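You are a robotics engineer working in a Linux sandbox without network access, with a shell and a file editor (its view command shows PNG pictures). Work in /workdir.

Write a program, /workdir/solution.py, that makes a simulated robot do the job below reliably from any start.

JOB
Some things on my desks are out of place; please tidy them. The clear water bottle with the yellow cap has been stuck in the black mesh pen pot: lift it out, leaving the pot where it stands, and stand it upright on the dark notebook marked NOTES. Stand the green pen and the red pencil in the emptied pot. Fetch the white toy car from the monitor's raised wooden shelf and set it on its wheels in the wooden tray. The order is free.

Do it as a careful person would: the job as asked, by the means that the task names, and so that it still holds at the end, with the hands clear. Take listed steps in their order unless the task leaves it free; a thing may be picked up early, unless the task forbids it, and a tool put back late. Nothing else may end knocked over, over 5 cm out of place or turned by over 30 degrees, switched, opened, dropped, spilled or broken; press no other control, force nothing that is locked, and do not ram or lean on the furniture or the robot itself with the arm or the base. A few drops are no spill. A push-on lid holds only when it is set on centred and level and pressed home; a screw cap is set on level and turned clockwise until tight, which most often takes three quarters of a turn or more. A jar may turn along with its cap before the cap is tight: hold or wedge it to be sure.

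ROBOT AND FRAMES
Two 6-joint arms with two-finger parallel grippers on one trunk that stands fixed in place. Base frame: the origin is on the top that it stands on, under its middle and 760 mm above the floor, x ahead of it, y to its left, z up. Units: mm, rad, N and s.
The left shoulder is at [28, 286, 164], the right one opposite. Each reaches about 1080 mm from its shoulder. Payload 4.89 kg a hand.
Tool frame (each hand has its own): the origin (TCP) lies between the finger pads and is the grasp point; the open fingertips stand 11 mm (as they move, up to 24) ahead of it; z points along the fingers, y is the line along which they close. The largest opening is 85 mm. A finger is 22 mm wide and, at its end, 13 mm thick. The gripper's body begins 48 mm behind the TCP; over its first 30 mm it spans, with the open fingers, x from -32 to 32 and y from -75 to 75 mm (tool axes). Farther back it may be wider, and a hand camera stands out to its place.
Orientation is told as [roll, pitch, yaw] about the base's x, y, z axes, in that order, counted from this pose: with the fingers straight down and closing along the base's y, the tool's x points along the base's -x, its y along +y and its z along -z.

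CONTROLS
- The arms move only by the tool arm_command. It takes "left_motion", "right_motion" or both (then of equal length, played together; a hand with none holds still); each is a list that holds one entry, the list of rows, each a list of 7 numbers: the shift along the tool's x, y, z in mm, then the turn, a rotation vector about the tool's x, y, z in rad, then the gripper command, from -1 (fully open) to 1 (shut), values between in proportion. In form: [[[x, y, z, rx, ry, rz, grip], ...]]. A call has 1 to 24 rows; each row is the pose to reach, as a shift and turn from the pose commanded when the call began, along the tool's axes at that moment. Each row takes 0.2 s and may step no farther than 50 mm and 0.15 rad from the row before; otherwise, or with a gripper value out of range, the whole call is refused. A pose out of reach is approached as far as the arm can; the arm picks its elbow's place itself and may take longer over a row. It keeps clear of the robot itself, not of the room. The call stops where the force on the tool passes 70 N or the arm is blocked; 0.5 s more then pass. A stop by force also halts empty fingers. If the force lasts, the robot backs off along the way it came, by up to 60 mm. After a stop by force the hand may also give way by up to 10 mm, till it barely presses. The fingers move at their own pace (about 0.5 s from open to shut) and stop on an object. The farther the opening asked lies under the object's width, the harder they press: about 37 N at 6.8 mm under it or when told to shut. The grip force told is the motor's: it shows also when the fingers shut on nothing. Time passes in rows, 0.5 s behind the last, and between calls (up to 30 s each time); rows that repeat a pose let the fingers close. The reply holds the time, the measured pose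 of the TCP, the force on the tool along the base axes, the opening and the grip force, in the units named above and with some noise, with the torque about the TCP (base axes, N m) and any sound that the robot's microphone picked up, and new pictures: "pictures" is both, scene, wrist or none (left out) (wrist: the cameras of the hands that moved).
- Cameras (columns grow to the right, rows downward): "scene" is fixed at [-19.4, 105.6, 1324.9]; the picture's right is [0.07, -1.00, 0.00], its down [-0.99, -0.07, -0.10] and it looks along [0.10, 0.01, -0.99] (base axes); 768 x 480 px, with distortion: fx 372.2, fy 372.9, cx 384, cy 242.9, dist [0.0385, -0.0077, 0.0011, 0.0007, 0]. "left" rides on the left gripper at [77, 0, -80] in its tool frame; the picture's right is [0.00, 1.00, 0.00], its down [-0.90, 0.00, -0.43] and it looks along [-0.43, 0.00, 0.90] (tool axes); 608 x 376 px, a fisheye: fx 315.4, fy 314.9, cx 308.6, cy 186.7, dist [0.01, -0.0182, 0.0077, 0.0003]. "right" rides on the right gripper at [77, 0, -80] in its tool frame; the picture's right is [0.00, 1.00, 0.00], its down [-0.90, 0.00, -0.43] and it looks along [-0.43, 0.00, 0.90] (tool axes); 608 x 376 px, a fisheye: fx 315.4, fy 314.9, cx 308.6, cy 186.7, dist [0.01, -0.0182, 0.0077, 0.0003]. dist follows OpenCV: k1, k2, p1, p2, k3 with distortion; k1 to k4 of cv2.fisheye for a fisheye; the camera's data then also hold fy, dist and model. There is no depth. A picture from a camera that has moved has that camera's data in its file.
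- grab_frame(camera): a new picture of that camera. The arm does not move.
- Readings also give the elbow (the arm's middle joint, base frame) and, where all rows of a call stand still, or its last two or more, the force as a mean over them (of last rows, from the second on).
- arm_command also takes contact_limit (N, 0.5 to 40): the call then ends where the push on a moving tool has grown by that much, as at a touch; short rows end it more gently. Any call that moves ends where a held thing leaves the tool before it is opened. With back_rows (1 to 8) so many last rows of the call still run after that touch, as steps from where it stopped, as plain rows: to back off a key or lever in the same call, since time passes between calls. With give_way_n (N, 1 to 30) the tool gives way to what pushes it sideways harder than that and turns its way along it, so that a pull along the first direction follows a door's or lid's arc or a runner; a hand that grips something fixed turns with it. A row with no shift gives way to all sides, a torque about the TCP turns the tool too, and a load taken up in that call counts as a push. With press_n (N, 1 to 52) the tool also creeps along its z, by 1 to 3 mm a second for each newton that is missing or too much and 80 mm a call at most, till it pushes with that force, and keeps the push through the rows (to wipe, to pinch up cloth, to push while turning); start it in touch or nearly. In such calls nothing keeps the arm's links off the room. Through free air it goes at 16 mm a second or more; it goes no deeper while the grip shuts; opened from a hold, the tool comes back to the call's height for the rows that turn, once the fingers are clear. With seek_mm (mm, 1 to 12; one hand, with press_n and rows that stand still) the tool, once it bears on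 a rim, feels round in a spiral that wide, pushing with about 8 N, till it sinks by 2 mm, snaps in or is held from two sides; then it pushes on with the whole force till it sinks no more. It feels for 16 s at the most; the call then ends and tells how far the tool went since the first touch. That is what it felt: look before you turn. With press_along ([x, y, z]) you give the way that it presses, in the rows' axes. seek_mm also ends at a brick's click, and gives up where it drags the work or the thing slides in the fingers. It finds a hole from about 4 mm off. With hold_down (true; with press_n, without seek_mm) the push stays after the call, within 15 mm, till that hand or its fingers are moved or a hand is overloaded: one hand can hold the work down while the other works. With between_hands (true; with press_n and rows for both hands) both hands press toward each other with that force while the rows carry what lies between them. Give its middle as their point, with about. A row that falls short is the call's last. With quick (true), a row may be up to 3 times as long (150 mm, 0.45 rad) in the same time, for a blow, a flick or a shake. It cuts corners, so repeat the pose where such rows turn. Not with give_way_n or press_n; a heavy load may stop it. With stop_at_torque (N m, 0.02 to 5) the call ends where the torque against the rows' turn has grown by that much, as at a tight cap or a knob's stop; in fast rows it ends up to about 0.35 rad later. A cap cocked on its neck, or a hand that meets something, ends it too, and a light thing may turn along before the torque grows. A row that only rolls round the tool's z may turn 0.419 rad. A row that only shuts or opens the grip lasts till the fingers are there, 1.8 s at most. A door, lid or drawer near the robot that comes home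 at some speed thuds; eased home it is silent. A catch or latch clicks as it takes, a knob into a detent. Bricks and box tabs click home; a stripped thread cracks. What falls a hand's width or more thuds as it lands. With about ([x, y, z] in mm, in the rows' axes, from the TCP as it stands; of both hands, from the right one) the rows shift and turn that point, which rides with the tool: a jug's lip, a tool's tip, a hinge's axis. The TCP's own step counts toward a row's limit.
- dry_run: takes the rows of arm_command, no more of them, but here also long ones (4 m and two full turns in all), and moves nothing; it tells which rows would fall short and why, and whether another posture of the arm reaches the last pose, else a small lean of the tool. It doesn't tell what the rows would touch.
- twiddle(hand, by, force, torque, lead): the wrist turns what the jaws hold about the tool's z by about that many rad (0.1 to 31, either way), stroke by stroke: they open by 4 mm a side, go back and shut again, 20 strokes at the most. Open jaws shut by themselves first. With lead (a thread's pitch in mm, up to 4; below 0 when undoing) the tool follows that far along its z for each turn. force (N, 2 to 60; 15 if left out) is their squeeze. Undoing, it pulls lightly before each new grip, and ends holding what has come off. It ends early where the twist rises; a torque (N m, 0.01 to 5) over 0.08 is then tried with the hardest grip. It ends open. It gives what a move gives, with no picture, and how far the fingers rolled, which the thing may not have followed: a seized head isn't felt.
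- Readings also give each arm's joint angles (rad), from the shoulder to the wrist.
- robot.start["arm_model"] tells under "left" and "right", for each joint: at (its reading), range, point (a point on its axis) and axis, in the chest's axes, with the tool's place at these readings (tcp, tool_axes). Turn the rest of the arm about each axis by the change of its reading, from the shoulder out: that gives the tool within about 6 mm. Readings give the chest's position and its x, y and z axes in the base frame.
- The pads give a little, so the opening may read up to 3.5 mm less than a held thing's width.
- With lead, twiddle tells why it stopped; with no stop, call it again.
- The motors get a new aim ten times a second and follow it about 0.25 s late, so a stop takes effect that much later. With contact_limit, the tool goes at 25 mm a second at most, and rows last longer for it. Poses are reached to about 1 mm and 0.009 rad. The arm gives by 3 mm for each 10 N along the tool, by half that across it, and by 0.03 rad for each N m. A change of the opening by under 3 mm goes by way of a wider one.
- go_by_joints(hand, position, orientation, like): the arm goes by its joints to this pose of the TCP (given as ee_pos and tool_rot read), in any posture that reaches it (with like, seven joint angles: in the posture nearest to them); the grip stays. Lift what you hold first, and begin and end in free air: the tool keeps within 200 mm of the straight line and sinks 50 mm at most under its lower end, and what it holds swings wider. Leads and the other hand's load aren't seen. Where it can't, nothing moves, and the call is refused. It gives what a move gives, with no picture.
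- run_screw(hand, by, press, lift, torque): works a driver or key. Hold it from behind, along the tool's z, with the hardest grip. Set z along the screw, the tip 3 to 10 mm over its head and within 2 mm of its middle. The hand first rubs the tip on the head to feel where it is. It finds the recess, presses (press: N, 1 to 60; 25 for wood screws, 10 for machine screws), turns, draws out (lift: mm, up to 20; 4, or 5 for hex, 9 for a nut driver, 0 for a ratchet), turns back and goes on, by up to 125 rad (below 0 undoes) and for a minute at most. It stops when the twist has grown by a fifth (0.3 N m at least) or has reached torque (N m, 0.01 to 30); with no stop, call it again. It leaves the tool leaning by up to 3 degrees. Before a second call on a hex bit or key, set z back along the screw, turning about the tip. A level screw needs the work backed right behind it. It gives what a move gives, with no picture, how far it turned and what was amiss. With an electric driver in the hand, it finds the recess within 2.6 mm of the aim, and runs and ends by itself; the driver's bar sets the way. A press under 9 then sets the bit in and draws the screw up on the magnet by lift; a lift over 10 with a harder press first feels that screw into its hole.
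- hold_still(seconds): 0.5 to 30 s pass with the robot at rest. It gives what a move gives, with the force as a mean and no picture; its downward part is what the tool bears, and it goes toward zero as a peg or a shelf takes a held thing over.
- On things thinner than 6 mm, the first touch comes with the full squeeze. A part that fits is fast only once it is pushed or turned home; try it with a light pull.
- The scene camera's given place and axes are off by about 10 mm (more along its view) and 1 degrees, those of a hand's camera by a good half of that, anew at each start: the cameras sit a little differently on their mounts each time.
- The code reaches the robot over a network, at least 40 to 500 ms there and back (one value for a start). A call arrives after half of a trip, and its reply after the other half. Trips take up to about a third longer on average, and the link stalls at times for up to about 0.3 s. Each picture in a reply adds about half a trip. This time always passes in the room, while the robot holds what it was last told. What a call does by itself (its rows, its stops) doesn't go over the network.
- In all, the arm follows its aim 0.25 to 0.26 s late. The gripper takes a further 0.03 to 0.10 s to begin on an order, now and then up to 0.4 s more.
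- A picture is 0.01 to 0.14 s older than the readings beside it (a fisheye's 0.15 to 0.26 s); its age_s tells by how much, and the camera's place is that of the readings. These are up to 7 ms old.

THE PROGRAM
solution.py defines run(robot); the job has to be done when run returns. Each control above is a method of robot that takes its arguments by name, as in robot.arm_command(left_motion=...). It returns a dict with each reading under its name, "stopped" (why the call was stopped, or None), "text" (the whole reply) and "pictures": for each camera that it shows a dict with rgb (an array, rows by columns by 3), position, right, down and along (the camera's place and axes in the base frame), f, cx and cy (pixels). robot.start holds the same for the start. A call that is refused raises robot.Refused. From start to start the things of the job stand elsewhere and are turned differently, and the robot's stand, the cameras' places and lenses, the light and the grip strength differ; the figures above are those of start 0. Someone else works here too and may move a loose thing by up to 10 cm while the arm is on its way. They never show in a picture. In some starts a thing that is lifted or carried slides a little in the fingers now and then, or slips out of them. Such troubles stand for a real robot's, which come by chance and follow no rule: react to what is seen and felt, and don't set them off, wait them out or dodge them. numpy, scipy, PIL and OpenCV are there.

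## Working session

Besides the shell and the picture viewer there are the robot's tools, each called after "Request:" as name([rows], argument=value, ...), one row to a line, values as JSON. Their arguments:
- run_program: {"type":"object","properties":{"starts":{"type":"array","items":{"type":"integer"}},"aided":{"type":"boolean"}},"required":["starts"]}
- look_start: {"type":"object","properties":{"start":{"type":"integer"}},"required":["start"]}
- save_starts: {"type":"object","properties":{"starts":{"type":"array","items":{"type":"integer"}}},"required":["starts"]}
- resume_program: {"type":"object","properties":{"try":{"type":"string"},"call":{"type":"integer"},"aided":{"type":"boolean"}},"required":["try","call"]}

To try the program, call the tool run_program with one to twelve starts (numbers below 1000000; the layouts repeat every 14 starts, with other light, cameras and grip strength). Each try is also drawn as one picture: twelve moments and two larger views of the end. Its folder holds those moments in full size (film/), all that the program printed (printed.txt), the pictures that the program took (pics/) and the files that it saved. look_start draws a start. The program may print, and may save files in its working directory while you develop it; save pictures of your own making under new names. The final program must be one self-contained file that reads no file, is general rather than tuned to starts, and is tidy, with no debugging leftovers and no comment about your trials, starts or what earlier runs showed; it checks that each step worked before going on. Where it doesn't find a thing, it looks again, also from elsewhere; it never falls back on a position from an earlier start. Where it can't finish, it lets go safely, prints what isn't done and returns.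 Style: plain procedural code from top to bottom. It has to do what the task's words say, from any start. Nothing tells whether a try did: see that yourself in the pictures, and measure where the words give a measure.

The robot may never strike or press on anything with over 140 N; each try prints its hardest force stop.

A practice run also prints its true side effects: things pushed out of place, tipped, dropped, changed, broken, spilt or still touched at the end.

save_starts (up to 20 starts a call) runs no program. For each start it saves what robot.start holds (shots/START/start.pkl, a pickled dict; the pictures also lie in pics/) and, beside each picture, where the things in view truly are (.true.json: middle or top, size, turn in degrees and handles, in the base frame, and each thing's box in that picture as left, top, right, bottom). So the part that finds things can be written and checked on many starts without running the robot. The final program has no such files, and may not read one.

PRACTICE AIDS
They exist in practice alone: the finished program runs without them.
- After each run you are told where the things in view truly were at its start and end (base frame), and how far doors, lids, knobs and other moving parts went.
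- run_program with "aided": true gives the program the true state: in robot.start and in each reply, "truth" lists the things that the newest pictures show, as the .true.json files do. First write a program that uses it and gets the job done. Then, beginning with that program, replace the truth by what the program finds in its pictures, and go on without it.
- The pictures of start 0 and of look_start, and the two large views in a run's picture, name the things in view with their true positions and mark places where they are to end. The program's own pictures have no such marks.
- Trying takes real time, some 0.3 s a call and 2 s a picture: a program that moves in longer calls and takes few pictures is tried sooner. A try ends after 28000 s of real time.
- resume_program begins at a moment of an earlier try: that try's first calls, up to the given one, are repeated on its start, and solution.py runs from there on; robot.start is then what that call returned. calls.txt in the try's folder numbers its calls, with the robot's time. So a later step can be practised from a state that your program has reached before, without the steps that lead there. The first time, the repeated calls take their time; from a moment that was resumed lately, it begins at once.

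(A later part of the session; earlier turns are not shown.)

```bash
sub(f,"r['stopped'][:90]","r['stopped'][:70]")
EOF
sh build.sh && echo built
cat > t_car2.py <<'EOF'
from off import *
from collections import Counter
state.places={}
c=Counter()
for run in sorted(os.listdir('../runs')):
    if run[:3] not in sys.argv[1:]: continue
    for f in sorted(glob.glob(f'../runs/{run}/v*.pkl')):
        v=loadv(f)
        if not hasattr(v,'mount'): continue
        state.mount[v.hand]=v.mount
        t=truth([v],'toy coupe')
        hits=[]
        for p in patches_in(v,'car'):
            if p.sight[1][2]>-0.3: continue
            for z in ([t['centre'][2]-2] if t else [10]):
                r=car_from(p,z)
                if r: hits.append((r,state.dbg,p))
        good=[h for h in hits if t and np.linalg.norm(h[0].middle-t['centre'])<15]
        if t and v.gap>40:
            key=('shelf' if t['centre'][2]>100 else 'desk', round(t['tilt']/90)*90)
            c[key+('n',)]+=1; c[key+('hit',)]+=bool(good)
            if good and key[0]=='desk' and any(h[0].upright!=(t['tilt']<30) for h in good): print('UP?',f[8:],t['tilt'],[(h[0].upright,h[1][:2],h[1][5]) for h in good],round(good[0][2].sight[1][2],2))
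        for h in hits:
            if not any(h is g for g in good): c['false']+=1; print('false',f[8:],h[0].middle.round(),h[1][:5]); break
print(c)
EOF
python3 t_car2.py 022 2>&1 | tail -40 | cut -c1-220
```

```text
built
false 022_start49/v170_survey.pkl [399. 192.   7.] (83, 24, np.float64(0.08), np.float32(0.89), np.float32(0.66))
false 022_start49/v171_survey.pkl [-147.  285.    7.] (77, 20, np.float64(0.06), np.float32(0.88), np.float32(0.72))
false 022_start49/v182_locate.pkl [ 480. -178.    7.] (70, 35, np.float64(0.39), np.float32(0.64), np.float32(0.54))
false 022_start49/v189_locate.pkl [313. 169.   7.] (76, 30, np.float64(0.06), np.float32(0.93), np.float32(0.58))
false 022_start49/v196_survey.pkl [-18. -47.   7.] (71, 15, np.float64(0.07), np.float32(0.94), np.float32(0.52))
false 022_start49/v198_survey.pkl [ 461. -166.    7.] (78, 35, np.float64(0.37), np.float32(0.76), np.float32(0.55))
false 022_start49/v200_survey.pkl [-12. -17.   7.] (85, 27, np.float64(0.35), np.float32(0.75), np.float32(0.41))
false 022_start49/v237_locate.pkl [-17. -42.   7.] (83, 21, np.float64(0.16), np.float32(0.88), np.float32(0.53))
false 022_start49/v248_locate.pkl [-392.  401.    7.] (75, 29, np.float64(0.05), np.float32(0.85), np.float32(0.73))
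false 022_start51/v003_survey.pkl [-82.  31. 165.] (95, 14, np.float64(0.12), np.float32(0.76), np.float32(0.54))
false 022_start51/v012_survey.pkl [532. 201. 165.] (68, 46, np.float64(0.13), np.float32(0.85), np.float32(0.52))
false 022_start51/v015_survey.pkl [-359.  956.  165.] (89, 43, np.float64(0.09), np.float32(0.96), np.float32(0.49))
false 022_start51/v016_survey.pkl [-360.  960.  165.] (88, 47, np.float64(0.2), np.float32(0.93), np.float32(0.7))
false 022_start51/v018_survey.pkl [-561.  812.  165.] (75, 21, np.float64(0.12), np.float32(0.9), np.float32(0.44))
false 022_start51/v022_locate.pkl [547. 142. 165.] (70, 42, np.float64(0.17), np.float32(0.86), np.float32(0.33))
false 022_start51/v026_locate.pkl [558. 100. 165.] (71, 41, np.float64(0.14), np.float32(0.94), np.float32(0.38))
false 022_start51/v030_locate.pkl [-370.  951.  165.] (89, 43, np.float64(0.12), np.float32(0.96), np.float32(0.58))
false 022_start51/v042_stick_reach.pkl [-26.  49.  16.] (82, 17, np.float64(0.14), np.float32(0.8), np.float32(0.68))
false 022_start51/v049_locate.pkl [ 420. -378.   16.] (68, 29, np.float64(0.07), np.float32(0.92), np.float32(0.88))
false 022_start51/v064_locate.pkl [ 420. -379.   16.] (68, 29, np.float64(0.06), np.float32(0.91), np.float32(0.89))
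false 022_start52/v001_survey.pkl [594. 229. 165.] (68, 39, np.float64(0.15), np.float32(0.88), np.float32(0.5))
false 022_start52/v002_survey.pkl [596. 238. 165.] (70, 39, np.float64(0.15), np.float32(0.88), np.float32(0.43))
false 022_start52/v012_survey.pkl [533. 212. 165.] (75, 44, np.float64(0.16), np.float32(0.88), np.float32(0.54))
false 022_start52/v018_survey.pkl [-566.  813.  165.] (78, 23, np.float64(0.11), np.float32(0.9), np.float32(0.47))
false 022_start52/v022_locate.pkl [547. 141. 165.] (67, 40, np.float64(0.15), np.float32(0.88), np.float32(0.43))
false 022_start52/v024_move_bottle.pkl [ 654. -411.  165.] (95, 25, np.float64(0.09), np.float32(0.94), np.float32(0.49))
false 022_start52/v026_locate.pkl [560. 106. 165.] (86, 38, np.float64(0.23), np.float32(0.92), np.float32(0.44))
false 022_start52/v043_move_stick.pkl [-22. -45.  16.] (87, 24, np.float64(0.33), np.float32(0.78), np.float32(0.42))
false 022_start52/v052_stick_reach.pkl [ 467. -173.   16.] (69, 21, np.float64(0.29), np.float32(0.63), np.float32(0.45))
false 022_start54/v007_survey.pkl [-57. 465. 165.] (75, 19, np.float64(0.06), np.float32(0.95), np.float32(0.83))
false 022_start54/v018_survey.pkl [-595.  832.  165.] (75, 22, np.float64(0.14), np.float32(0.91), np.float32(0.44))
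false 022_start54/v026_locate.pkl [512. 155. 165.] (81, 38, np.float64(0.21), np.float32(0.94), np.float32(0.43))
false 022_start54/v039_locate.pkl [467. 235. 165.] (87, 45, np.float64(0.2), np.float32(0.89), np.float32(0.55))
false 022_start54/v041_locate.pkl [552. 241. 165.] (73, 25, np.float64(0.15), np.float32(0.9), np.float32(0.34))
false 022_start54/v052_locate.pkl [-595.  840.  165.] (72, 18, np.float64(0.09), np.float32(0.93), np.float32(0.44))
false 022_start54/v057_locate.pkl [-249.  663.   10.] (87, 36, np.float64(0.3), np.float32(0.78), np.float32(0.53))
false 022_start54/v072_locate.pkl [ -7. -40.  16.] (79, 20, np.float64(0.18), np.float32(0.91), np.float32(0.59))
false 022_start54/v084_stick_reach.pkl [-18. -43.  16.] (93, 23, np.float64(0.33), np.float32(0.8), np.float32(0.45))
false 022_start54/v101_locate.pkl [ 291. -304.   16.] (73, 32, np.float64(0.06), np.float32(0.89), np.float32(0.87))
Counter({('shelf', 0, 'n'): 283, 'false': 109, ('shelf', 0, 'hit'): 90, ('desk', 0, 'n'): 74, ('desk', 0, 'hit'): 39, ('desk', 180, 'n'): 14, ('desk', 180, 'hit'): 0})
```

```bash
cd /workdir/dev; ls; wc -l p*.py devhooks.py; cat p1_motion.py
```

```text
aided1.py
bak
base0.py
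build.sh
cal.pkl
consts.py
devhooks.py
ed.py
exp1.py
exp2.py
exp3.py
exp4.py
geo.py
m0.png
m1.png
m2.png
m3.png
m4.png
m5.png
mont.py
off.py
p1_motion.py
p2_camera.py
p3_find.py
p4_job.py
pm.py
s0big.png
t.py
t_box.py
t_cap.py
t_car.py
t_car2.py
t_cloud.py
t_cov.py
t_lean.py
t_mon.py
t_pot.py
t_pot2.py
v.png
vs.py
  291 p1_motion.py
  128 p2_camera.py
  291 p3_find.py
  562 p4_job.py
   12 pm.py
   72 devhooks.py
 1356 total
import math
from contextlib import suppress
from itertools import combinations, product
from types import SimpleNamespace

import cv2
import numpy as np
from scipy.optimize import least_squares
from scipy.spatial import cKDTree
from scipy.spatial.transform import Rotation

# A pose is (x, y, z, yaw, lean) in mm and degrees; the fingers always close along a level line.
# With lean > 0 they point ahead along yaw and the camera is underneath, with lean < 0 it is on top.
UP, LEVEL = np.array([0.0, 0.0, 1.0]), np.array([1.0, 1.0, 0.0])
FINGERS_DOWN = np.diag([-1.0, 1.0, -1.0])
SIDE = {"left": 1.0, "right": -1.0}
UPPER_ARM, FOREARM, WRIST_OFFSET, WRIST_LINK, TOOL_LENGTH = 425.0, 392.0, 134.0, 100.0, 242.0
FULL_OPENING = 85.0
TRAVEL_Z = 400.0

# Balls (x, y, z, radius in tool axes) that cover the hand with its camera, and its fingers.
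HAND = [(0, 55, -55, 22), (0, -55, -55, 22), (0, 0, -85, 42), (0, 0, -130, 42), (0, 0, -180, 42), (0, 0, -242, 58),
        (82, 0, -88, 22)]
FINGERS = [(0, 30, 0, 30), (0, -30, 0, 30)]
# The robot's camera mast between the arms: x, y, radius and top.
MAST = (-20, 0, 25, 1400)

# Places to look round from: direction and distance from the arm's base, yaw and lean (mirrored for the right arm).
FRONT_LOOKOUTS = [(-25, 470, -25, -20), (-52, 640, -72, -20), (-72, 520, -142, -15), (-60, 330, -130, -10),
                  (-35, 270, -60, -20), (-50, 380, -10, -10)]
SIDE_LOOKOUTS = [(75, 330, 85, 15), (95, 340, 95, 10), (105, 370, 105, 15), (115, 330, 95, 15)]
SPARE_LOOKOUTS = [(-50, 380, -80, 5), (-75, 400, -75, 0), (-62, 680, -110, -10), (-35, 560, -35, 0), (0, 380, 20, -10),
                  (10, 300, 90, -15), (45, 300, 110, -15)]

# Sizes of the things. A stick has a coloured barrel, and its ends stand out from that by a short and a long overhang.
BOXES = {"notebook": (210.0, 155.0, 13.0), "tray": (200.0, 130.0, 45.0)}
STICKS = {"pen": SimpleNamespace(barrel=82.0, overhang=(9.0, 51.0), radius=5.0),
          "pencil": SimpleNamespace(barrel=135.0, overhang=(13.0, 24.0), radius=4.0)}
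POT_RADIUS, POT_HEIGHT, POT_FLOOR = 40.0, 96.0, 4.0
BOTTLE_RADIUS, CAP_HEIGHT, CAP_WIDTH = 32.0, 210.0, 31.0
CAR_LENGTH, CAR_WIDTH, CAR_HEIGHT = 74.0, 27.0, 20.0
FLOORS = {"notebook": 13.0, "tray": 6.0}
# Whatever rests higher than this is on the monitor's shelf.
SHELF_HEIGHT = 125.0

# A stick is pinched this far from the end that goes into the pot. The car rolls over as the lean changes.
PINCH_TO_FOOT, STICK_OPENING, ROLL_LEANS = 110.0, 28.0, (-50.0, 35.0)

# The steps, under the name of what the camera looks for.
STEPS = {"cap": "bottle onto the notebook", "car": "car into the tray", "pen": "pen into the pot", "pencil": "pencil into the pot"}
ATTEMPTS = 10

state = SimpleNamespace()


class Trouble(Exception):
    """A step did not work out."""


# ---------------------------------------------------------------- geometry of arm and hand

def flat(degrees):
    return np.array([math.cos(math.radians(degrees)), math.sin(math.radians(degrees)), 0.0])


def bearing(vector):
    return math.degrees(math.atan2(vector[1], vector[0]))


def wrap(degrees, around=0.0):
    return around + (degrees - around + 180.0) % 360.0 - 180.0


def half_wrap(degrees, around=0.0):
    return around + (degrees - around + 90.0) % 180.0 - 90.0


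def unit(vector):
    return vector / np.linalg.norm(vector)


def make_pose(point, yaw, lean):
    return np.array([point[0], point[1], point[2], yaw, lean], float)


def shifted(pose, by):
    return make_pose(pose[:3] + by, pose[3], pose[4])


def tool_axes(pose):
    ahead, lean = flat(pose[3]), math.radians(pose[4])
    along = ahead * math.sin(lean) - UP * math.cos(lean)
    return np.column_stack([-ahead * math.cos(lean) - UP * math.sin(lean), flat(pose[3] + 90), along])


def tip_length(opening):
    """How far the fingertips stand ahead of the TCP."""
    return float(np.interp(opening, [10, 35, 55, 75, 85], [24.3, 23.4, 20.1, 14.8, 11.0]))


def tip_drop(opening, lean):
    """How far the lowest corner of the fingertips lies under the TCP."""
    return tip_length(opening) * math.cos(math.radians(lean)) + 11.0 * abs(math.sin(math.radians(lean)))


def arm_base(hand):
    point = state.robot.start["arm_model"][hand]["point"][0]
    return np.array(point) + state.robot.start["chest position"]


def heading(hand, pose):
    """Direction in which the arm points when the tool is at this pose."""
    reach = pose[:3] - TOOL_LENGTH * tool_axes(pose)[:, 2] - arm_base(hand)
    sine = min(1.0, WRIST_OFFSET / max(math.hypot(reach[0], reach[1]), 1.0))
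    return wrap(bearing(reach), 40 * SIDE[hand]) + SIDE[hand] * math.degrees(math.asin(sine))


def unwound(hand, pose):
    """The same pose with the yaw that the last joint can reach."""
    return make_pose(pose, wrap(pose[3], heading(hand, pose)), pose[4])


def arm_points(hand, pose):
    """The elbow and the wrist's three corners for a pose, or None where the joints would be near their ends."""
    axes, base = tool_axes(pose), arm_base(hand)
    ahead = flat(heading(hand, pose))
    left = np.array([-ahead[1], ahead[0], 0.0])
    wrist = pose[:3] - TOOL_LENGTH * axes[:, 2]
    link = np.cross(axes[:, 2], left)
    if math.hypot(*(wrist - base)[:2]) < WRIST_OFFSET + 50 or np.linalg.norm(link) < 0.35:
        return None
    link = unit(link)
    inner = wrist - WRIST_LINK * link
    out, high = (inner - base) @ ahead, inner[2] - base[2]
    span = math.hypot(out, high)
    if not 170 < span < UPPER_ARM + FOREARM - 15 or link @ axes[:, 0] > math.cos(math.radians(14)):
        return None
    rise = math.atan2(high, out) + math.acos((UPPER_ARM**2 + span**2 - FOREARM**2) / (2 * UPPER_ARM * span))
    elbow = base + UPPER_ARM * (math.cos(rise) * ahead + math.sin(rise) * UP)
    return elbow, inner + SIDE[hand] * WRIST_OFFSET * left, inner, wrist


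# ---------------------------------------------------------------- moving

def call(control, **arguments):
    try:
        reply = getattr(state.robot, control)(**arguments)
    except state.robot.Refused as refusal:
        raise Trouble(f"the robot refused a call ({refusal})") from refusal
    if "left_ee_pos" in reply:
        state.reading = reply
    return reply


def tool_frame(hand):
    turn = Rotation.from_euler("xyz", state.reading[hand + "_tool_rot"]).as_matrix()
    return np.array(state.reading[hand + "_ee_pos"], float), turn @ FINGERS_DOWN


def pose_now(hand):
    _, pitch, yaw = np.degrees(state.reading[hand + "_tool_rot"])
    return unwound(hand, make_pose(state.reading[hand + "_ee_pos"], yaw, -pitch))


def gap(hand):
    return state.reading[hand + "_finger_gap"]


def rows_for(hand, poses):
    origin, axes = tool_frame(hand)
    grip = 1.0 - 2.0 * state.opening[hand] / FULL_OPENING
    return [[*(axes.T @ (pose[:3] - origin)).tolist(),
             *Rotation.from_matrix(axes.T @ tool_axes(pose)).as_rotvec().tolist(), grip] for pose in poses]


def subdivide(poses, step, turn):
    """Poses along the straight legs through the given ones, at most step mm and turn degrees apart."""
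    result = []
    for a, b in zip(poses, poses[1:]):
        count = math.ceil(max(np.linalg.norm(b[:3] - a[:3]) / step, np.linalg.norm(b[3:] - a[3:]) / turn, 1e-6))
        result += [a + (b - a) * (i + 1) / count for i in range(count)]
    return result


def move(hand, poses, step=40.0, **options):
    """Go through the poses in straight legs. Returns why the arm stopped early, or None."""
    todo = subdivide([pose_now(hand), *poses], step, 7.0)
    while todo:
        reply = call("arm_command", **{hand + "_motion": [rows_for(hand, todo[:22])]}, **options)
        if reply["stopped"]:
            return reply["stopped"]
        todo = todo[22:]
    return None


def go(hand, poses, step=40.0):
    """Move through free air and make sure that the tool has arrived."""
    stopped = move(hand, poses, step)
    error = pose_now(hand) - poses[-1]
    if stopped or np.linalg.norm(error[:3]) > 12 or np.abs(wrap(error[3:])).max() > 4:
        raise Trouble(f"the {hand} arm did not get where it should ({stopped or 'it fell short'})")


def feel(hand, poses, limit):
    """Go slowly through the poses until the tool touches something. Returns whether it did."""
    stopped = move(hand, poses, 4.0, contact_limit=limit)
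    if stopped and "force" not in stopped:
        raise Trouble(stopped)
    return bool(stopped)


def set_opening(hand, opening):
    state.opening[hand] = float(np.clip(opening, 0.0, FULL_OPENING))
    row = [0.0] * 6 + [1.0 - 2.0 * state.opening[hand] / FULL_OPENING]
    call("arm_command", **{hand + "_motion": [[row] * 3]})
    return gap(hand)


def can_follow(hand, poses):
    """Whether the arm can go through these poses without meeting the robot or the end of a joint."""
    try:
        reply = call("dry_run", **{hand + "_motion": [rows_for(hand, poses)]})
    except Trouble:
        return False
    return "would fall short" not in reply["text"]


# ---------------------------------------------------------------- keeping clear of things

def obstacles():
    """Upright posts (x, y, radius, top) for everything that stands about."""
    posts = [[*state.places[name].middle[:2], radius, state.places[name].middle[2] + extra]
             for name, radius, extra in (("cap", BOTTLE_RADIUS, -25), ("cap", 17, 9), ("pot", POT_RADIUS, 3))
             if name in state.places]
    return np.array([MAST, *state.posts, *posts])


def clearance(hand, poses, load=FINGERS):
    """Least room round the arm on the legs through these poses. The load lists more balls that ride on the tool."""
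    riding, balls = np.array(HAND + load, float), []
    for pose in [poses[0], *subdivide(poses, 40.0, 15.0)]:
        joints = arm_points(hand, pose)
        if joints is None:
            return -math.inf
        balls.append(np.column_stack([riding[:, :3] @ tool_axes(pose).T + pose[:3], riding[:, 3]]))
        balls += [np.column_stack([np.linspace(a, b, 5), np.full(5, 55.0)]) for a, b in zip(joints, joints[1:])]
    x, y, z, radius = np.vstack(balls).T[..., None]
    post_x, post_y, post_radius, top = obstacles().T
    aside = np.maximum(np.hypot(x - post_x, y - post_y) - post_radius, 0)
    return (np.hypot(aside, np.maximum(z - top, 0)) - radius).min()


def around_base(hand, direction, distance, z, yaw, lean):
    return make_pose(arm_base(hand) * LEVEL + distance * flat(direction) + z * UP, yaw, lean)


def from_base(hand, point):
    """Direction and distance of a point from the arm's base."""
    way = point[:2] - arm_base(hand)[:2]
    return wrap(bearing(way), 40 * SIDE[hand]), np.linalg.norm(way)


def route(hand, start, goal, load=FINGERS, lowest=320.0):
    """Up, round the arm's base and down to the goal, as direct and low as leaves room. Returns the poses and the room."""
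    goal, best = unwound(hand, goal), None
    for reach, height in product((math.inf, 400.0, 300.0), [*np.arange(lowest, TRAVEL_Z, 70.0), TRAVEL_Z]):
        ends = np.array([[*from_base(hand, pose), max(pose[2], height), *pose[3:]] for pose in (start, goal)])
        steps = np.linspace(*ends, 2 + int(np.ptp(ends[:, 0]) // 20))
        if reach < ends[:, 1].max():
            steps[:, 1] = np.minimum(steps[:, 1], reach)
            steps = [ends[0], *steps, ends[1]]
        arc = [around_base(hand, *step) for step in steps]
        room = clearance(hand, arc, load)
        if best is None or room > best[1] + 3:
            best = [*arc, goal], room
        if room > 25:
            break
    return best


def travel(hand, goal, load=FINGERS, lowest=320.0, step=40.0):
    poses, room = route(hand, pose_now(hand), goal, load, lowest)
    if room < min(0, clearance(hand, poses[:1], load)):
        raise Trouble(f"there is no room for the {hand} arm on its way")
    go(hand, poses, step)


def park(hand):
    """Swing an arm out to its own side, which also turns its shoulder away from the middle of the desk."""
    direction, distance = (50.0, 480.0) if hand == "left" else (-85.0, 600.0)
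    travel(hand, around_base(hand, direction, distance, TRAVEL_Z + 20, direction, 0), lowest=TRAVEL_Z + 20)
```

```bash
cd /workdir/dev; cat p2_camera.py
```

```text
# ---------------------------------------------------------------- the hand cameras

def camera(view, mount=None):
    """Place and axes (right, down, along) of a view's camera, corrected for how it sits on the hand."""
    mount = state.mount[view.hand] if mount is None else mount
    axes = np.array([view.right, view.down, view.along])
    return view.position + mount[3:] @ axes, Rotation.from_rotvec(mount[:3]).as_matrix() @ axes


def rays(view, pixels, mount=None):
    lens = np.array([[view.f, 0, view.cx], [0, view.fy, view.cy], [0, 0, 1]])
    plain = cv2.fisheye.undistortPoints(np.array(pixels, float).reshape(-1, 1, 2), lens, np.array(view.dist))[:, 0]
    directions = np.column_stack([plain, np.ones(len(plain))]) @ camera(view, mount)[1]
    return directions / np.linalg.norm(directions, axis=1, keepdims=True)


def on_level(view, pixels, z, mount=None):
    """Where the rays through these pixels meet the level z."""
    place, directions = camera(view, mount)[0], rays(view, pixels, mount)
    return place + directions * ((z - place[2]) / np.minimum(directions[:, 2], -0.05))[:, None]


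def project(view, points):
    place, axes = camera(view)
    x, y, z = np.moveaxis((points - place) @ axes.T, -1, 0)
    radius = np.hypot(x, y) + 1e-9
    angle = np.arctan2(radius, z)
    scale = angle * np.polyval([*view.dist[::-1], 1.0], np.minimum(angle, 1.3)**2) / radius
    return np.stack([view.cx + view.f * x * scale, view.cy + view.fy * y * scale], -1).astype(np.float32)


def unhidden(view):
    """Mask of the pixels that the gripper does not cover."""
    mask = np.full(view.rgb.shape[:2], 255, np.uint8)
    origin, axes = view.tool
    inner, tip = view.gap / 2, tip_length(view.gap)
    for half, ys, zs in ((12, (inner, inner + 14), (tip - 42, tip)), (15, (inner - 2, inner + 30), (tip - 60, tip - 32)),
                         (18, (50, 70), (-65, -30))):
        for side in (1, -1):
            corners = np.array([[x, side * y, z] for x in (-half, half) for y in ys for z in zs]) @ axes.T + origin
            cv2.fillConvexPoly(mask, cv2.convexHull(project(view, corners).astype(np.int32)), 0)
    return cv2.erode(mask, np.ones((13, 13), np.uint8))


def sample(view, points):
    """Colours that the view shows at a grid of points; NaN where it does not see them."""
    pixels = project(view, points)
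    colours = cv2.remap(view.rgb.astype(np.float32), pixels, None, cv2.INTER_LINEAR)
    colours[cv2.remap(unhidden(view), pixels, None, cv2.INTER_LINEAR) < 255] = np.nan
    return colours


def grid(centre, yaw, along, across):
    """Level grid of points round the centre: columns run along yaw, rows across it."""
    return centre + along[None, :, None] * flat(yaw) + across[:, None, None] * flat(yaw + 90)


def crossing(sights):
    """The point nearest to some lines of sight (place, direction), and by how far the worst one misses it."""
    across = [np.eye(3) - np.outer(direction, direction) for _, direction in sights]
    point = np.linalg.lstsq(sum(across), sum(m @ place for m, (place, _) in zip(across, sights)), rcond=None)[0]
    return point, max(np.linalg.norm(m @ (point - place)) for m, (place, _) in zip(across, sights))


def calibrate(views):
    """Find how the camera sits on the hand: the desk's grain must fall on the same spots in all views."""
    sift = cv2.SIFT_create(1500, contrastThreshold=0.015)
    features = [sift.detectAndCompute(cv2.cvtColor(view.rgb, cv2.COLOR_RGB2GRAY), unhidden(view)) for view in views]
    matched = []
    for (a, (keys_a, codes_a)), (b, (keys_b, codes_b)) in combinations(zip(views, features), 2):
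        pairs = np.array([[keys_a[best.queryIdx].pt, keys_b[best.trainIdx].pt]
                          for best, second in cv2.BFMatcher().knnMatch(codes_a, codes_b, k=2)
                          if best.distance < 0.8 * second.distance]).reshape(-1, 2, 2)
        if len(pairs):
            matched.append((a, b, pairs))
    if not matched:
        return

    def misfit(mount):
        return np.concatenate([on_level(a, pairs[:, 0], 0, mount) - on_level(b, pairs[:, 1], 0, mount)
                               for a, b, pairs in matched])[:, :2]

    mount = np.zeros(6)
    spread = np.array([0.01] * 3 + [5.0] * 3)
    for limit in (30.0, 8.0, 3.0):
        near = np.linalg.norm(misfit(mount), axis=1) < limit
        mount = least_squares(lambda m: np.append(misfit(m)[near], m / spread), mount, x_scale=spread,
                              loss="cauchy", f_scale=limit / 4).x
    if near.sum() >= 40:
        state.mount[views[0].hand] = mount
    state.cal = near.sum(), np.median(np.linalg.norm(misfit(mount), axis=1)[near])  #dev


def depth_points(first, second):
    """Points in space from two views that were taken side by side."""
    (place, axes), other = camera(first), camera(second)[0]
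    side, apart = unit(other - place), np.linalg.norm(other - place)
    ahead = unit(axes[2] - (axes[2] @ side) * side)
    pitch, most = 1 / 300, 96
    across, down = np.meshgrid(np.arange(-290 - most, 290) * pitch, np.arange(-210, 210) * pitch)
    directions = (np.sin(across)[..., None] * side + np.cos(across)[..., None]
                  * (np.cos(down)[..., None] * ahead + np.sin(down)[..., None] * np.cross(ahead, side)))
    colours = [sample(view, camera(view)[0] + 100 * directions) for view in (first, second)]
    matcher = cv2.StereoSGBM_create(0, most, 5, P1=400, P2=4000, disp12MaxDiff=1, uniquenessRatio=15,
                                    speckleWindowSize=150, speckleRange=1, mode=cv2.STEREO_SGBM_MODE_HH)
    shift = matcher.compute(*[np.nan_to_num(c).astype(np.uint8) for c in colours]) / 16.0
    seen = cv2.erode(np.isfinite(colours[0] + colours[1]).all(-1).astype(np.uint8), np.ones((9, 25), np.uint8)) > 0
    grey = cv2.GaussianBlur(np.nan_to_num(colours[0]).mean(-1), (0, 0), 1.0)
    sure = seen & (shift > 6) & (cv2.blur(np.abs(cv2.Sobel(grey, -1, 1, 0)), (5, 5)) > 8)
    angle = shift[sure] * pitch
    return place + directions[sure] * (apart * np.cos(across[sure] - angle) / np.sin(angle))[:, None]


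def solid_points(pairs):
    """Points on things above the desk, 10 mm apart, that more views see than see through."""
    clouds = [depth_points(*pair) for pair in pairs]
    cells, counts = np.unique(np.round(np.vstack(clouds) / 10), axis=0, return_counts=True)
    points, votes = 10 * cells[(counts >= 6) & (cells[:, 2] > 2)], 0
    for (view, _), cloud in zip(pairs, clouds):
        nearest, place = np.full((110, 170), np.inf), camera(view)[0]
        cloud_bins, bins = (tuple(np.clip(project(view, some)[:, ::-1] // 4 + 4, 0, (109, 169)).astype(int).T) for some in (cloud, points))
        np.minimum.at(nearest, cloud_bins, np.linalg.norm(cloud - place, axis=1))
        beyond = nearest[bins] / np.linalg.norm(points - place, axis=1) - 1
        votes += (np.abs(beyond) < 0.04) * 1 - ((beyond >= 0.04) & np.isfinite(beyond))
    points = points[votes > 0]
    return points[cKDTree(points).query_ball_point(points, 21, return_length=True) >= 6]
```

```bash
cd /workdir/dev; cat p3_find.py
```

```text
# ---------------------------------------------------------------- finding things in the pictures

def tint(colours, name):
    """How much each colour looks like that of the named thing, from 0 to 1."""
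    red, green, blue = np.moveaxis(colours / (colours.sum(-1, keepdims=True) + 20.0), -1, 0)
    value = {"pen": lambda: (green - np.maximum(red, blue)) / 0.08,
             "pencil": lambda: (red - 2 * green + blue) / 0.25,
             "cap": lambda: (green - blue - np.maximum(red - green, 4 * (green - red))) / 0.13,
             "tray": lambda: 1.4 - np.hypot(red - green - 0.1, green - blue - 0.11) / 0.05,
             "notebook": lambda: 1.6 - np.hypot(red - blue - 0.02, 2 * green - red - blue) / 0.05}[name]()
    return np.clip(value, 0.0, 1.0)


def top_view(views, centre, half, pitch, yaw=0.0):
    """Square picture of the level through the centre, merged from the views; what lies on that level comes out sharp."""
    steps = np.arange(-round(half / pitch), round(half / pitch) + 1) * pitch
    layers = np.sort([sample(view, grid(centre, yaw, steps, steps)) for view in views], axis=0)
    count = np.isfinite(layers).sum(0, keepdims=True)
    return sum(np.take_along_axis(layers, np.maximum(middle, 0), 0)[0] for middle in ((count - 1) // 2, count // 2)) / 2


def best_match(picture, centre, half, pitch, rate):
    """Score, place and yaw at which a top view, turned every way, is rated highest within half of its centre."""
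    picture, middle, best = np.nan_to_num(picture).astype(np.float32), len(picture) // 2, (-1.0, centre, 0.0)
    near = cv2.circle(np.zeros(picture.shape[:2], np.uint8), (middle, middle), int(half / pitch), 1, -1)
    for yaw in np.arange(0.0, 180.0, 3.0):
        turned = cv2.warpAffine(picture, cv2.getRotationMatrix2D((middle, middle), yaw, 1), near.shape)
        _, score, _, (column, row) = cv2.minMaxLoc(rate(turned), near)
        if score > best[0]:
            best = score, centre + pitch * ((column - middle) * flat(yaw) + (row - middle) * flat(yaw + 90)), yaw
    return best


def find_box(views, name):
    """The notebook or the tray: four straight edges of the right size round a patch of the right colour."""
    pitch, (length, width, height) = 3.0, BOXES[name]
    long, short = int(length / pitch) | 1, int(width / pitch) | 1

    def rate(turned):
        seen, sides = (turned[..., 3] > 0.99).astype(np.float32), []
        for axis, size, apart in ((0, (long, 1), short // 2), (1, (1, short), long // 2)):
            both = np.roll(seen, 1, axis) * np.roll(seen, -1, axis)
            step = np.clip(np.roll(turned[..., :2], 1, axis) - np.roll(turned[..., :2], -1, axis), -1, 1)
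            edge = np.maximum(*(np.abs(cv2.blur(step[..., i] * both, size)) for i in (0, 1)))
            edge = cv2.dilate(edge / np.maximum(cv2.blur(both, size), 0.5), np.ones((3, 3), np.uint8))
            sides += [np.roll(edge, apart, axis), np.roll(edge, -apart, axis)]
        colour = cv2.blur(turned[..., 2], (long, short)) / np.maximum(cv2.blur(seen, (long, short)), 0.5)
        return (np.min(sides, 0) + np.mean(sides, 0)) / 2 * colour

    spots = np.array([on_level(view, [view.cx, view.cy - 40], height)[0] for view in views])
    centre = spots.mean(0)
    half = 220 + np.linalg.norm(spots - centre, axis=1).max()
    colours = top_view(views, centre, half + 135, pitch)
    total = colours.sum(-1) + 20
    layers = [np.log(total) / 0.2, (colours[..., 0] - colours[..., 2]) / total / 0.025,
              tint(colours, name) * np.clip((720 - total) / 120, 0, 1), np.isfinite(total)]
    score, middle, yaw = best_match(np.dstack(layers), centre, half, pitch, rate)
    state.dbg = score  #dev
    return SimpleNamespace(middle=middle, yaw=yaw) if score > 0.42 else None


def inside(box, name, point, margin):
    """Whether a point lies over the notebook or the tray, at least so far from its edges."""
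    length, width, _ = BOXES[name]
    way = point - box.middle
    return abs(way @ flat(box.yaw)) < length / 2 - margin and abs(way @ flat(box.yaw + 90)) < width / 2 - margin


def floor_under(point):
    """Height of the desk, the notebook or the tray's floor under a point."""
    return max((z for name, z in FLOORS.items() if name in state.places and inside(state.places[name], name, point, 0)), default=0.0)


def find_pot(views, half):
    """The middle of the pot's rim near its last place, as a thin dark ring that the views agree on."""
    centre, steps = state.places["pot"].middle, np.arange(-48.0, 49.0)
    radius, angle = np.hypot(*np.meshgrid(steps, steps)), np.arctan2(*np.meshgrid(steps, steps))
    off_rim = np.abs(radius - POT_RADIUS + 1.5)
    sectors = [np.floor(angle / np.pi * 6) == sector for sector in range(-6, 6)]
    rings = [(sector & (np.abs(off_rim - 4) < 1.5), sector & (off_rim < 1.2)) for sector in sectors]
    kernels = [beside / beside.sum() - rim / rim.sum() for beside, rim in rings]
    scores = []
    for view in views:
        light = np.log(top_view([view], centre, half + 50, 1.0)[..., 0] + 12)
        seen, light = np.isfinite(light).astype(np.float32), np.nan_to_num(light)
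        whole = np.array([cv2.filter2D(seen, -1, np.abs(kernel), borderType=cv2.BORDER_CONSTANT) > 1.99 for kernel in kernels])
        darker = np.array([np.clip(cv2.filter2D(light, -1, kernel) / 0.3, -1, 1) for kernel in kernels])
        scores.append((whole * darker).sum(0) / np.maximum(whole.sum(0), 9))
    _, score, _, (column, row) = cv2.minMaxLoc(np.sort(scores, 0)[-2:].mean(0))
    state.dbg = score  #dev
    middle = len(scores[0]) // 2
    return SimpleNamespace(middle=centre + [column - middle, row - middle, 0]) if score > 0.42 else None


def coloured_run(view, name, middle, yaw):
    """Both ends of the coloured barrel of a pen or pencil near a guessed line, as they fall on its level."""
    along, across = np.arange(-140.0, 141.0), np.arange(-16.0, 17.0)
    for _ in range(2):
        colour = tint(sample(view, grid(middle, yaw, along, across)), name)
        hidden = np.isnan(colour[16])
        colour = np.nan_to_num(colour)
        ridge = np.maximum(colour[9:24] - np.maximum(np.median(colour[:8], 0), np.median(colour[25:], 0)), 0)
        strength = cv2.blur(ridge, (3, 5)).max(0)
        on = cv2.morphologyEx((strength > 0.45 * np.median(strength[110:171])).astype(np.uint8)[None], cv2.MORPH_CLOSE,
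                              np.ones((1, 11), np.uint8))
        labels = cv2.connectedComponents(on)[1][0]
        run = np.flatnonzero(labels == labels[140])
        if not labels[140] or len(run) < 30:
            return None
        rows, columns = np.meshgrid(across[9:24], along[run], indexing="ij")
        slope, offset = np.polyfit(columns.ravel(), rows.ravel(), 1, w=ridge[:, run].ravel() + 1e-6)
        ends = np.array([middle + s * flat(yaw) + (offset + slope * s) * flat(yaw + 90) for s in along[run[[0, -1]]]])
        middle, yaw = ends.mean(0), bearing(ends[1] - ends[0])
    return None if hidden[max(run[0] - 5, 0):run[-1] + 6].any() else ends


def stick_in(view, name):
    """Ends of the coloured barrel of a pen or pencil in one view, as they fall on the level where it would lie."""
    pitch, half, barrel = 2.0, 380.0, STICKS[name].barrel
    around = on_level(view, [view.cx, view.cy - 40], STICKS[name].radius)[0]

    def rate(turned):
        line = cv2.blur(turned, (1, 3))
        ridge = np.clip(line - np.maximum(np.roll(line, 6, 0), np.roll(line, -6, 0)), 0, 0.6) / 0.6
        return cv2.blur(ridge, (int(0.9 * barrel / pitch) | 1, 1))

    score, middle, yaw = best_match(tint(top_view([view], around, half + 80, pitch), name), around, half, pitch, rate)
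    state.dbg = score  #dev
    return coloured_run(view, name, middle, yaw) if score > 0.4 else None


def sight(view, point):
    place = camera(view)[0]
    return place, unit(point - place)


def find_stick(views, name):
    """A lying pen or pencil with both its ends, from the views that agree on where its whole barrel is."""
    stick = STICKS[name]
    for view in views:
        if name not in view.barrels:
            view.barrels[name] = stick_in(view, name)
    seen = [(view, view.barrels[name]) for view in views if view.barrels[name] is not None]
    best = []
    for group in (group for size in (2, 3) for group in combinations(seen, size)):
        way = group[0][1][1] - group[0][1][0]
        lines = [[sight(view, end) for end in (ends if (ends[1] - ends[0]) @ way > 0 else ends[::-1])] for view, ends in group]
        (first, miss), (last, other_miss) = crossing([line[0] for line in lines]), crossing([line[1] for line in lines])
        misfit = max(miss, other_miss) + 0.3 * abs(np.linalg.norm(last - first) - stick.barrel)
        parallax = max(np.linalg.norm(a[0][1] - b[0][1]) for a, b in combinations(lines, 2))
        if misfit < 4 and parallax > 0.2 and -12 < min(first[2], last[2]) and max(first[2], last[2]) < 125:
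            best.append((misfit - 2 * len(group) - 2 * parallax, np.array([first, last]), lines, [view for view, _ in group]))
    if not best:
        return None
    _, ends, lines, views = min(best, key=lambda entry: entry[0])
    state.dbg = ends[:, 2].copy(), len(views)  #dev
    lying = floor_under(ends.mean(0)) + stick.radius
    if ends[:, 2].mean() < lying + 7:
        ends = np.mean([[place + way * (lying - place[2]) / way[2] for place, way in line] for line in lines], 0)
    way, (short, long) = unit(ends[1] - ends[0]), stick.overhang
    contrasts = []
    for end, out in ((ends[0], -way), (ends[1], way)):
        points = end + np.linspace(short + 3, long - 3, 12)[None, :, None] * out
        points = points + np.array([-10, -1, 1, 10])[:, None, None] * unit(np.cross(way, UP))
        light = np.log(np.array([sample(view, points) for view in views]) + 15)
        contrasts.append(np.abs(np.nan_to_num(light[:, 1] + light[:, 2] - light[:, 0] - light[:, 3]).mean(1)).sum())
    state.dbg += (np.round(contrasts, 1),)  #dev
    first, last = (long, short) if contrasts[0] > contrasts[1] else (short, long)
    ends = np.array([ends[0] - first * way, ends[1] + last * way])
    return SimpleNamespace(middle=ends.mean(0), ends=ends, overhangs=(first, last))


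def barrel_end(view, name, start, way):
    """How far the coloured barrel of a stick seems to reach from a point along a line, or None if it is not there."""
    along, across = np.arange(20.0, 140.0), np.arange(-14.0, 15.0)
    points = start + along[None, :, None] * way + across[:, None, None] * view.tool[1][:, 1]
    colour = np.nan_to_num(tint(sample(view, points), name))
    ridge = cv2.blur(colour, (1, 3))[8:21].max(0) - np.minimum(colour[:4].mean(0), colour[-4:].mean(0))
    on = cv2.morphologyEx(np.uint8(ridge > 0.5 * max(np.percentile(ridge, 90), 0.5))[None], cv2.MORPH_CLOSE, np.ones((1, 9), np.uint8))
    count, _, runs, _ = cv2.connectedComponentsWithStats(on)
    first, _, length = max(runs[1:, :3].tolist(), key=lambda run: run[2], default=(0, 0, 0))
    return along[first + length - 1] if length >= 12 else None


def leaning_in_pot(views, name, pot):
    """The way that a stick leans in the pot, or None unless all views show its barrel in there, well above the floor."""
    steps, spots = np.arange(-POT_RADIUS, POT_RADIUS + 1), []
    within = np.hypot(*np.meshgrid(steps, steps)) < POT_RADIUS
    for z in range(45, 96, 10):
        points = grid(pot * LEVEL + z * UP, 0, steps, steps)
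        layers = np.array([cv2.blur(tint(sample(view, points), name), (3, 3)) for view in views])
        agreed = within & (np.isfinite(layers).sum(0) >= 2) & (np.nan_to_num(layers, nan=1.0).min(0) > 0.55)
        if agreed.any():
            spots.append(points[agreed].mean(0))
    state.dbg = np.round([spot - pot * LEVEL for spot in spots]).tolist()  #dev
    return bearing(spots[-1] - pot) if len(spots) >= 2 else None


def patches_in(view, name):
    """Outlines and lines of sight of the patches that have the colour of the cap or of the car."""
    colours, visible = cv2.GaussianBlur(view.rgb, (0, 0), 0.8).astype(float), unhidden(view)
    if name == "cap":
        yellow = tint(colours, name)
        masks = [cv2.morphologyEx(np.uint8(mask), cv2.MORPH_OPEN, np.ones((3, 3), np.uint8))
                 for mask in (yellow > 0.5, (yellow > 0.3) | (colours[..., :2].min(-1) > 240))]
    else:
        white = colours.min(-1) * (colours.min(-1) > 0.78 * colours.max(-1))
        masks = [cv2.morphologyEx(np.uint8(white > limit), cv2.MORPH_CLOSE, np.ones((5, 5), np.uint8))
                 for limit in (235, 210, 180, 150, 125, 100)]
    border = cv2.erode(visible, np.ones((3, 3), np.uint8), borderValue=0) == 0
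    patches = []
    for mask in masks:
        for outline in cv2.findContours(mask * visible, cv2.RETR_EXTERNAL, cv2.CHAIN_APPROX_NONE)[0]:
            hull = cv2.convexHull(outline)
            moments = cv2.moments(hull)
            if moments["m00"] > 120 and not border[outline[:, 0, 1], outline[:, 0, 0]].any():
                direction = rays(view, [moments["m10"] / moments["m00"], moments["m01"] / moments["m00"]])[0]
                patches.append(SimpleNamespace(view=view, hull=hull[:, 0], sight=(camera(view)[0], direction)))
    return patches


def cap_from(patch, z):
    """The bottle's cap, if the patch has its size and shape when it lies on this level."""
    place, direction = patch.sight
    distance = (z - place[2]) / direction[2]
    radii = np.linalg.norm(rays(patch.view, patch.hull) - direction, axis=1) * distance
    if z > 22 and radii.min() > 13 and 15 < radii.max() < 19.5:
        return SimpleNamespace(middle=place + distance * direction)
    return None


def car_from(patch, z, marked=True):
    """The car, if the patch has its size on this level and, if asked for, the dark marks of windows or wheels."""
    corners = on_level(patch.view, patch.hull, z)[:, :2].astype(np.float32)
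    middle, size, yaw = cv2.minAreaRect(corners)
    (length, width), yaw = (size, yaw) if size[0] > size[1] else (size[::-1], yaw + 90)
    # A slanting view adds the car's flank to its outline.
    longer, wider = (0.7 * CAR_HEIGHT * abs(patch.sight[1] @ flat(way) / patch.sight[1][2]) for way in (yaw, yaw + 90))
    if not (-7 < length - CAR_LENGTH < 8 + longer and 14 < width < CAR_WIDTH + 7 + wider
            and cv2.contourArea(corners) > 0.72 * length * width):
        return None
    middle, across = np.array([*middle, z]), np.arange(-25.0, 26.0)
    light = np.nan_to_num(sample(patch.view, grid(middle, yaw, np.arange(-33.0, 34.0), across))).min(-1)
    body = light[np.abs(across) < width / 2 - 1]
    white = np.percentile(body, 75)
    spots = cv2.morphologyEx(np.uint8(body < 0.6 * white), cv2.MORPH_OPEN, np.ones((3, 3), np.uint8))
    left, _, long, wide, area = cv2.connectedComponentsWithStats(spots)[2][1:].T
    centres = (left + long / 2)[area > 12]
    state.dbg = round(length), round(width), round(spots.mean(), 2), round(np.median(body) / white, 2), round(np.median(light[[0, -1]]) / white, 2), wide[area > 12], centres  #dev
    if spots.mean() > 0.4 or np.median(light[[0, -1]]) > 0.9 * white or marked and (len(centres) < 2 or np.ptp(centres) < 20):
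        return None
    return SimpleNamespace(middle=middle, yaw=yaw, upright=np.sum(wide >= 14) >= 2 or np.any(wide >= 17))


def find_patch(views, name):
    """The cap or the car, where most views agree that it is."""
    measure = cap_from if name == "cap" else car_from
    spots = []
    for a, b in combinations([patch for view in views for patch in patches_in(view, name)], 2):
        normal, apart = np.cross(a.sight[1], b.sight[1]), a.sight[0] - b.sight[0]
        if a.view is not b.view and np.linalg.norm(normal) > 0.1 and abs(apart @ unit(normal)) < 5:
            point = crossing([a.sight, b.sight])[0]
            if -15 < point[2] < a.sight[0][2] - 60 and measure(a, point[2]) and measure(b, point[2]):
                spots.append((point, a, b))
    groups = [{id(patch.view): patch for other, *pair in spots if np.linalg.norm(other - point) < 20 for patch in pair}
              for point, _, _ in spots]
    if not groups:
        return None
    group = sorted(max(groups, key=len).values(), key=lambda patch: patch.sight[1][2])
    z = crossing([patch.sight for patch in group])[0][2]
    return next((found for found in (measure(patch, z) for patch in group) if found), None)


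def refind_patch(view, name, near):
    """The cap or the car in one close view, on the level of the point at which it was."""
    found = [cap_from(patch, near[2]) if name == "cap" else car_from(patch, near[2], False) for patch in patches_in(view, name)]
    found = [thing for thing in found if thing and np.linalg.norm(thing.middle - near) < 13]
    if not found:
        raise Trouble(f"the {name} is not where it was")
    return found[len(found) // 2]


def find(views, name):
    """A thing in these views, or None. It has a middle, and a yaw or ends if it is long."""
    if name in ("cap", "car"):
        return find_patch(views, name)
    if name in STICKS:
        return find_stick(views, name)
    return find_pot(views, 110) if name == "pot" else find_box(views, name)
```

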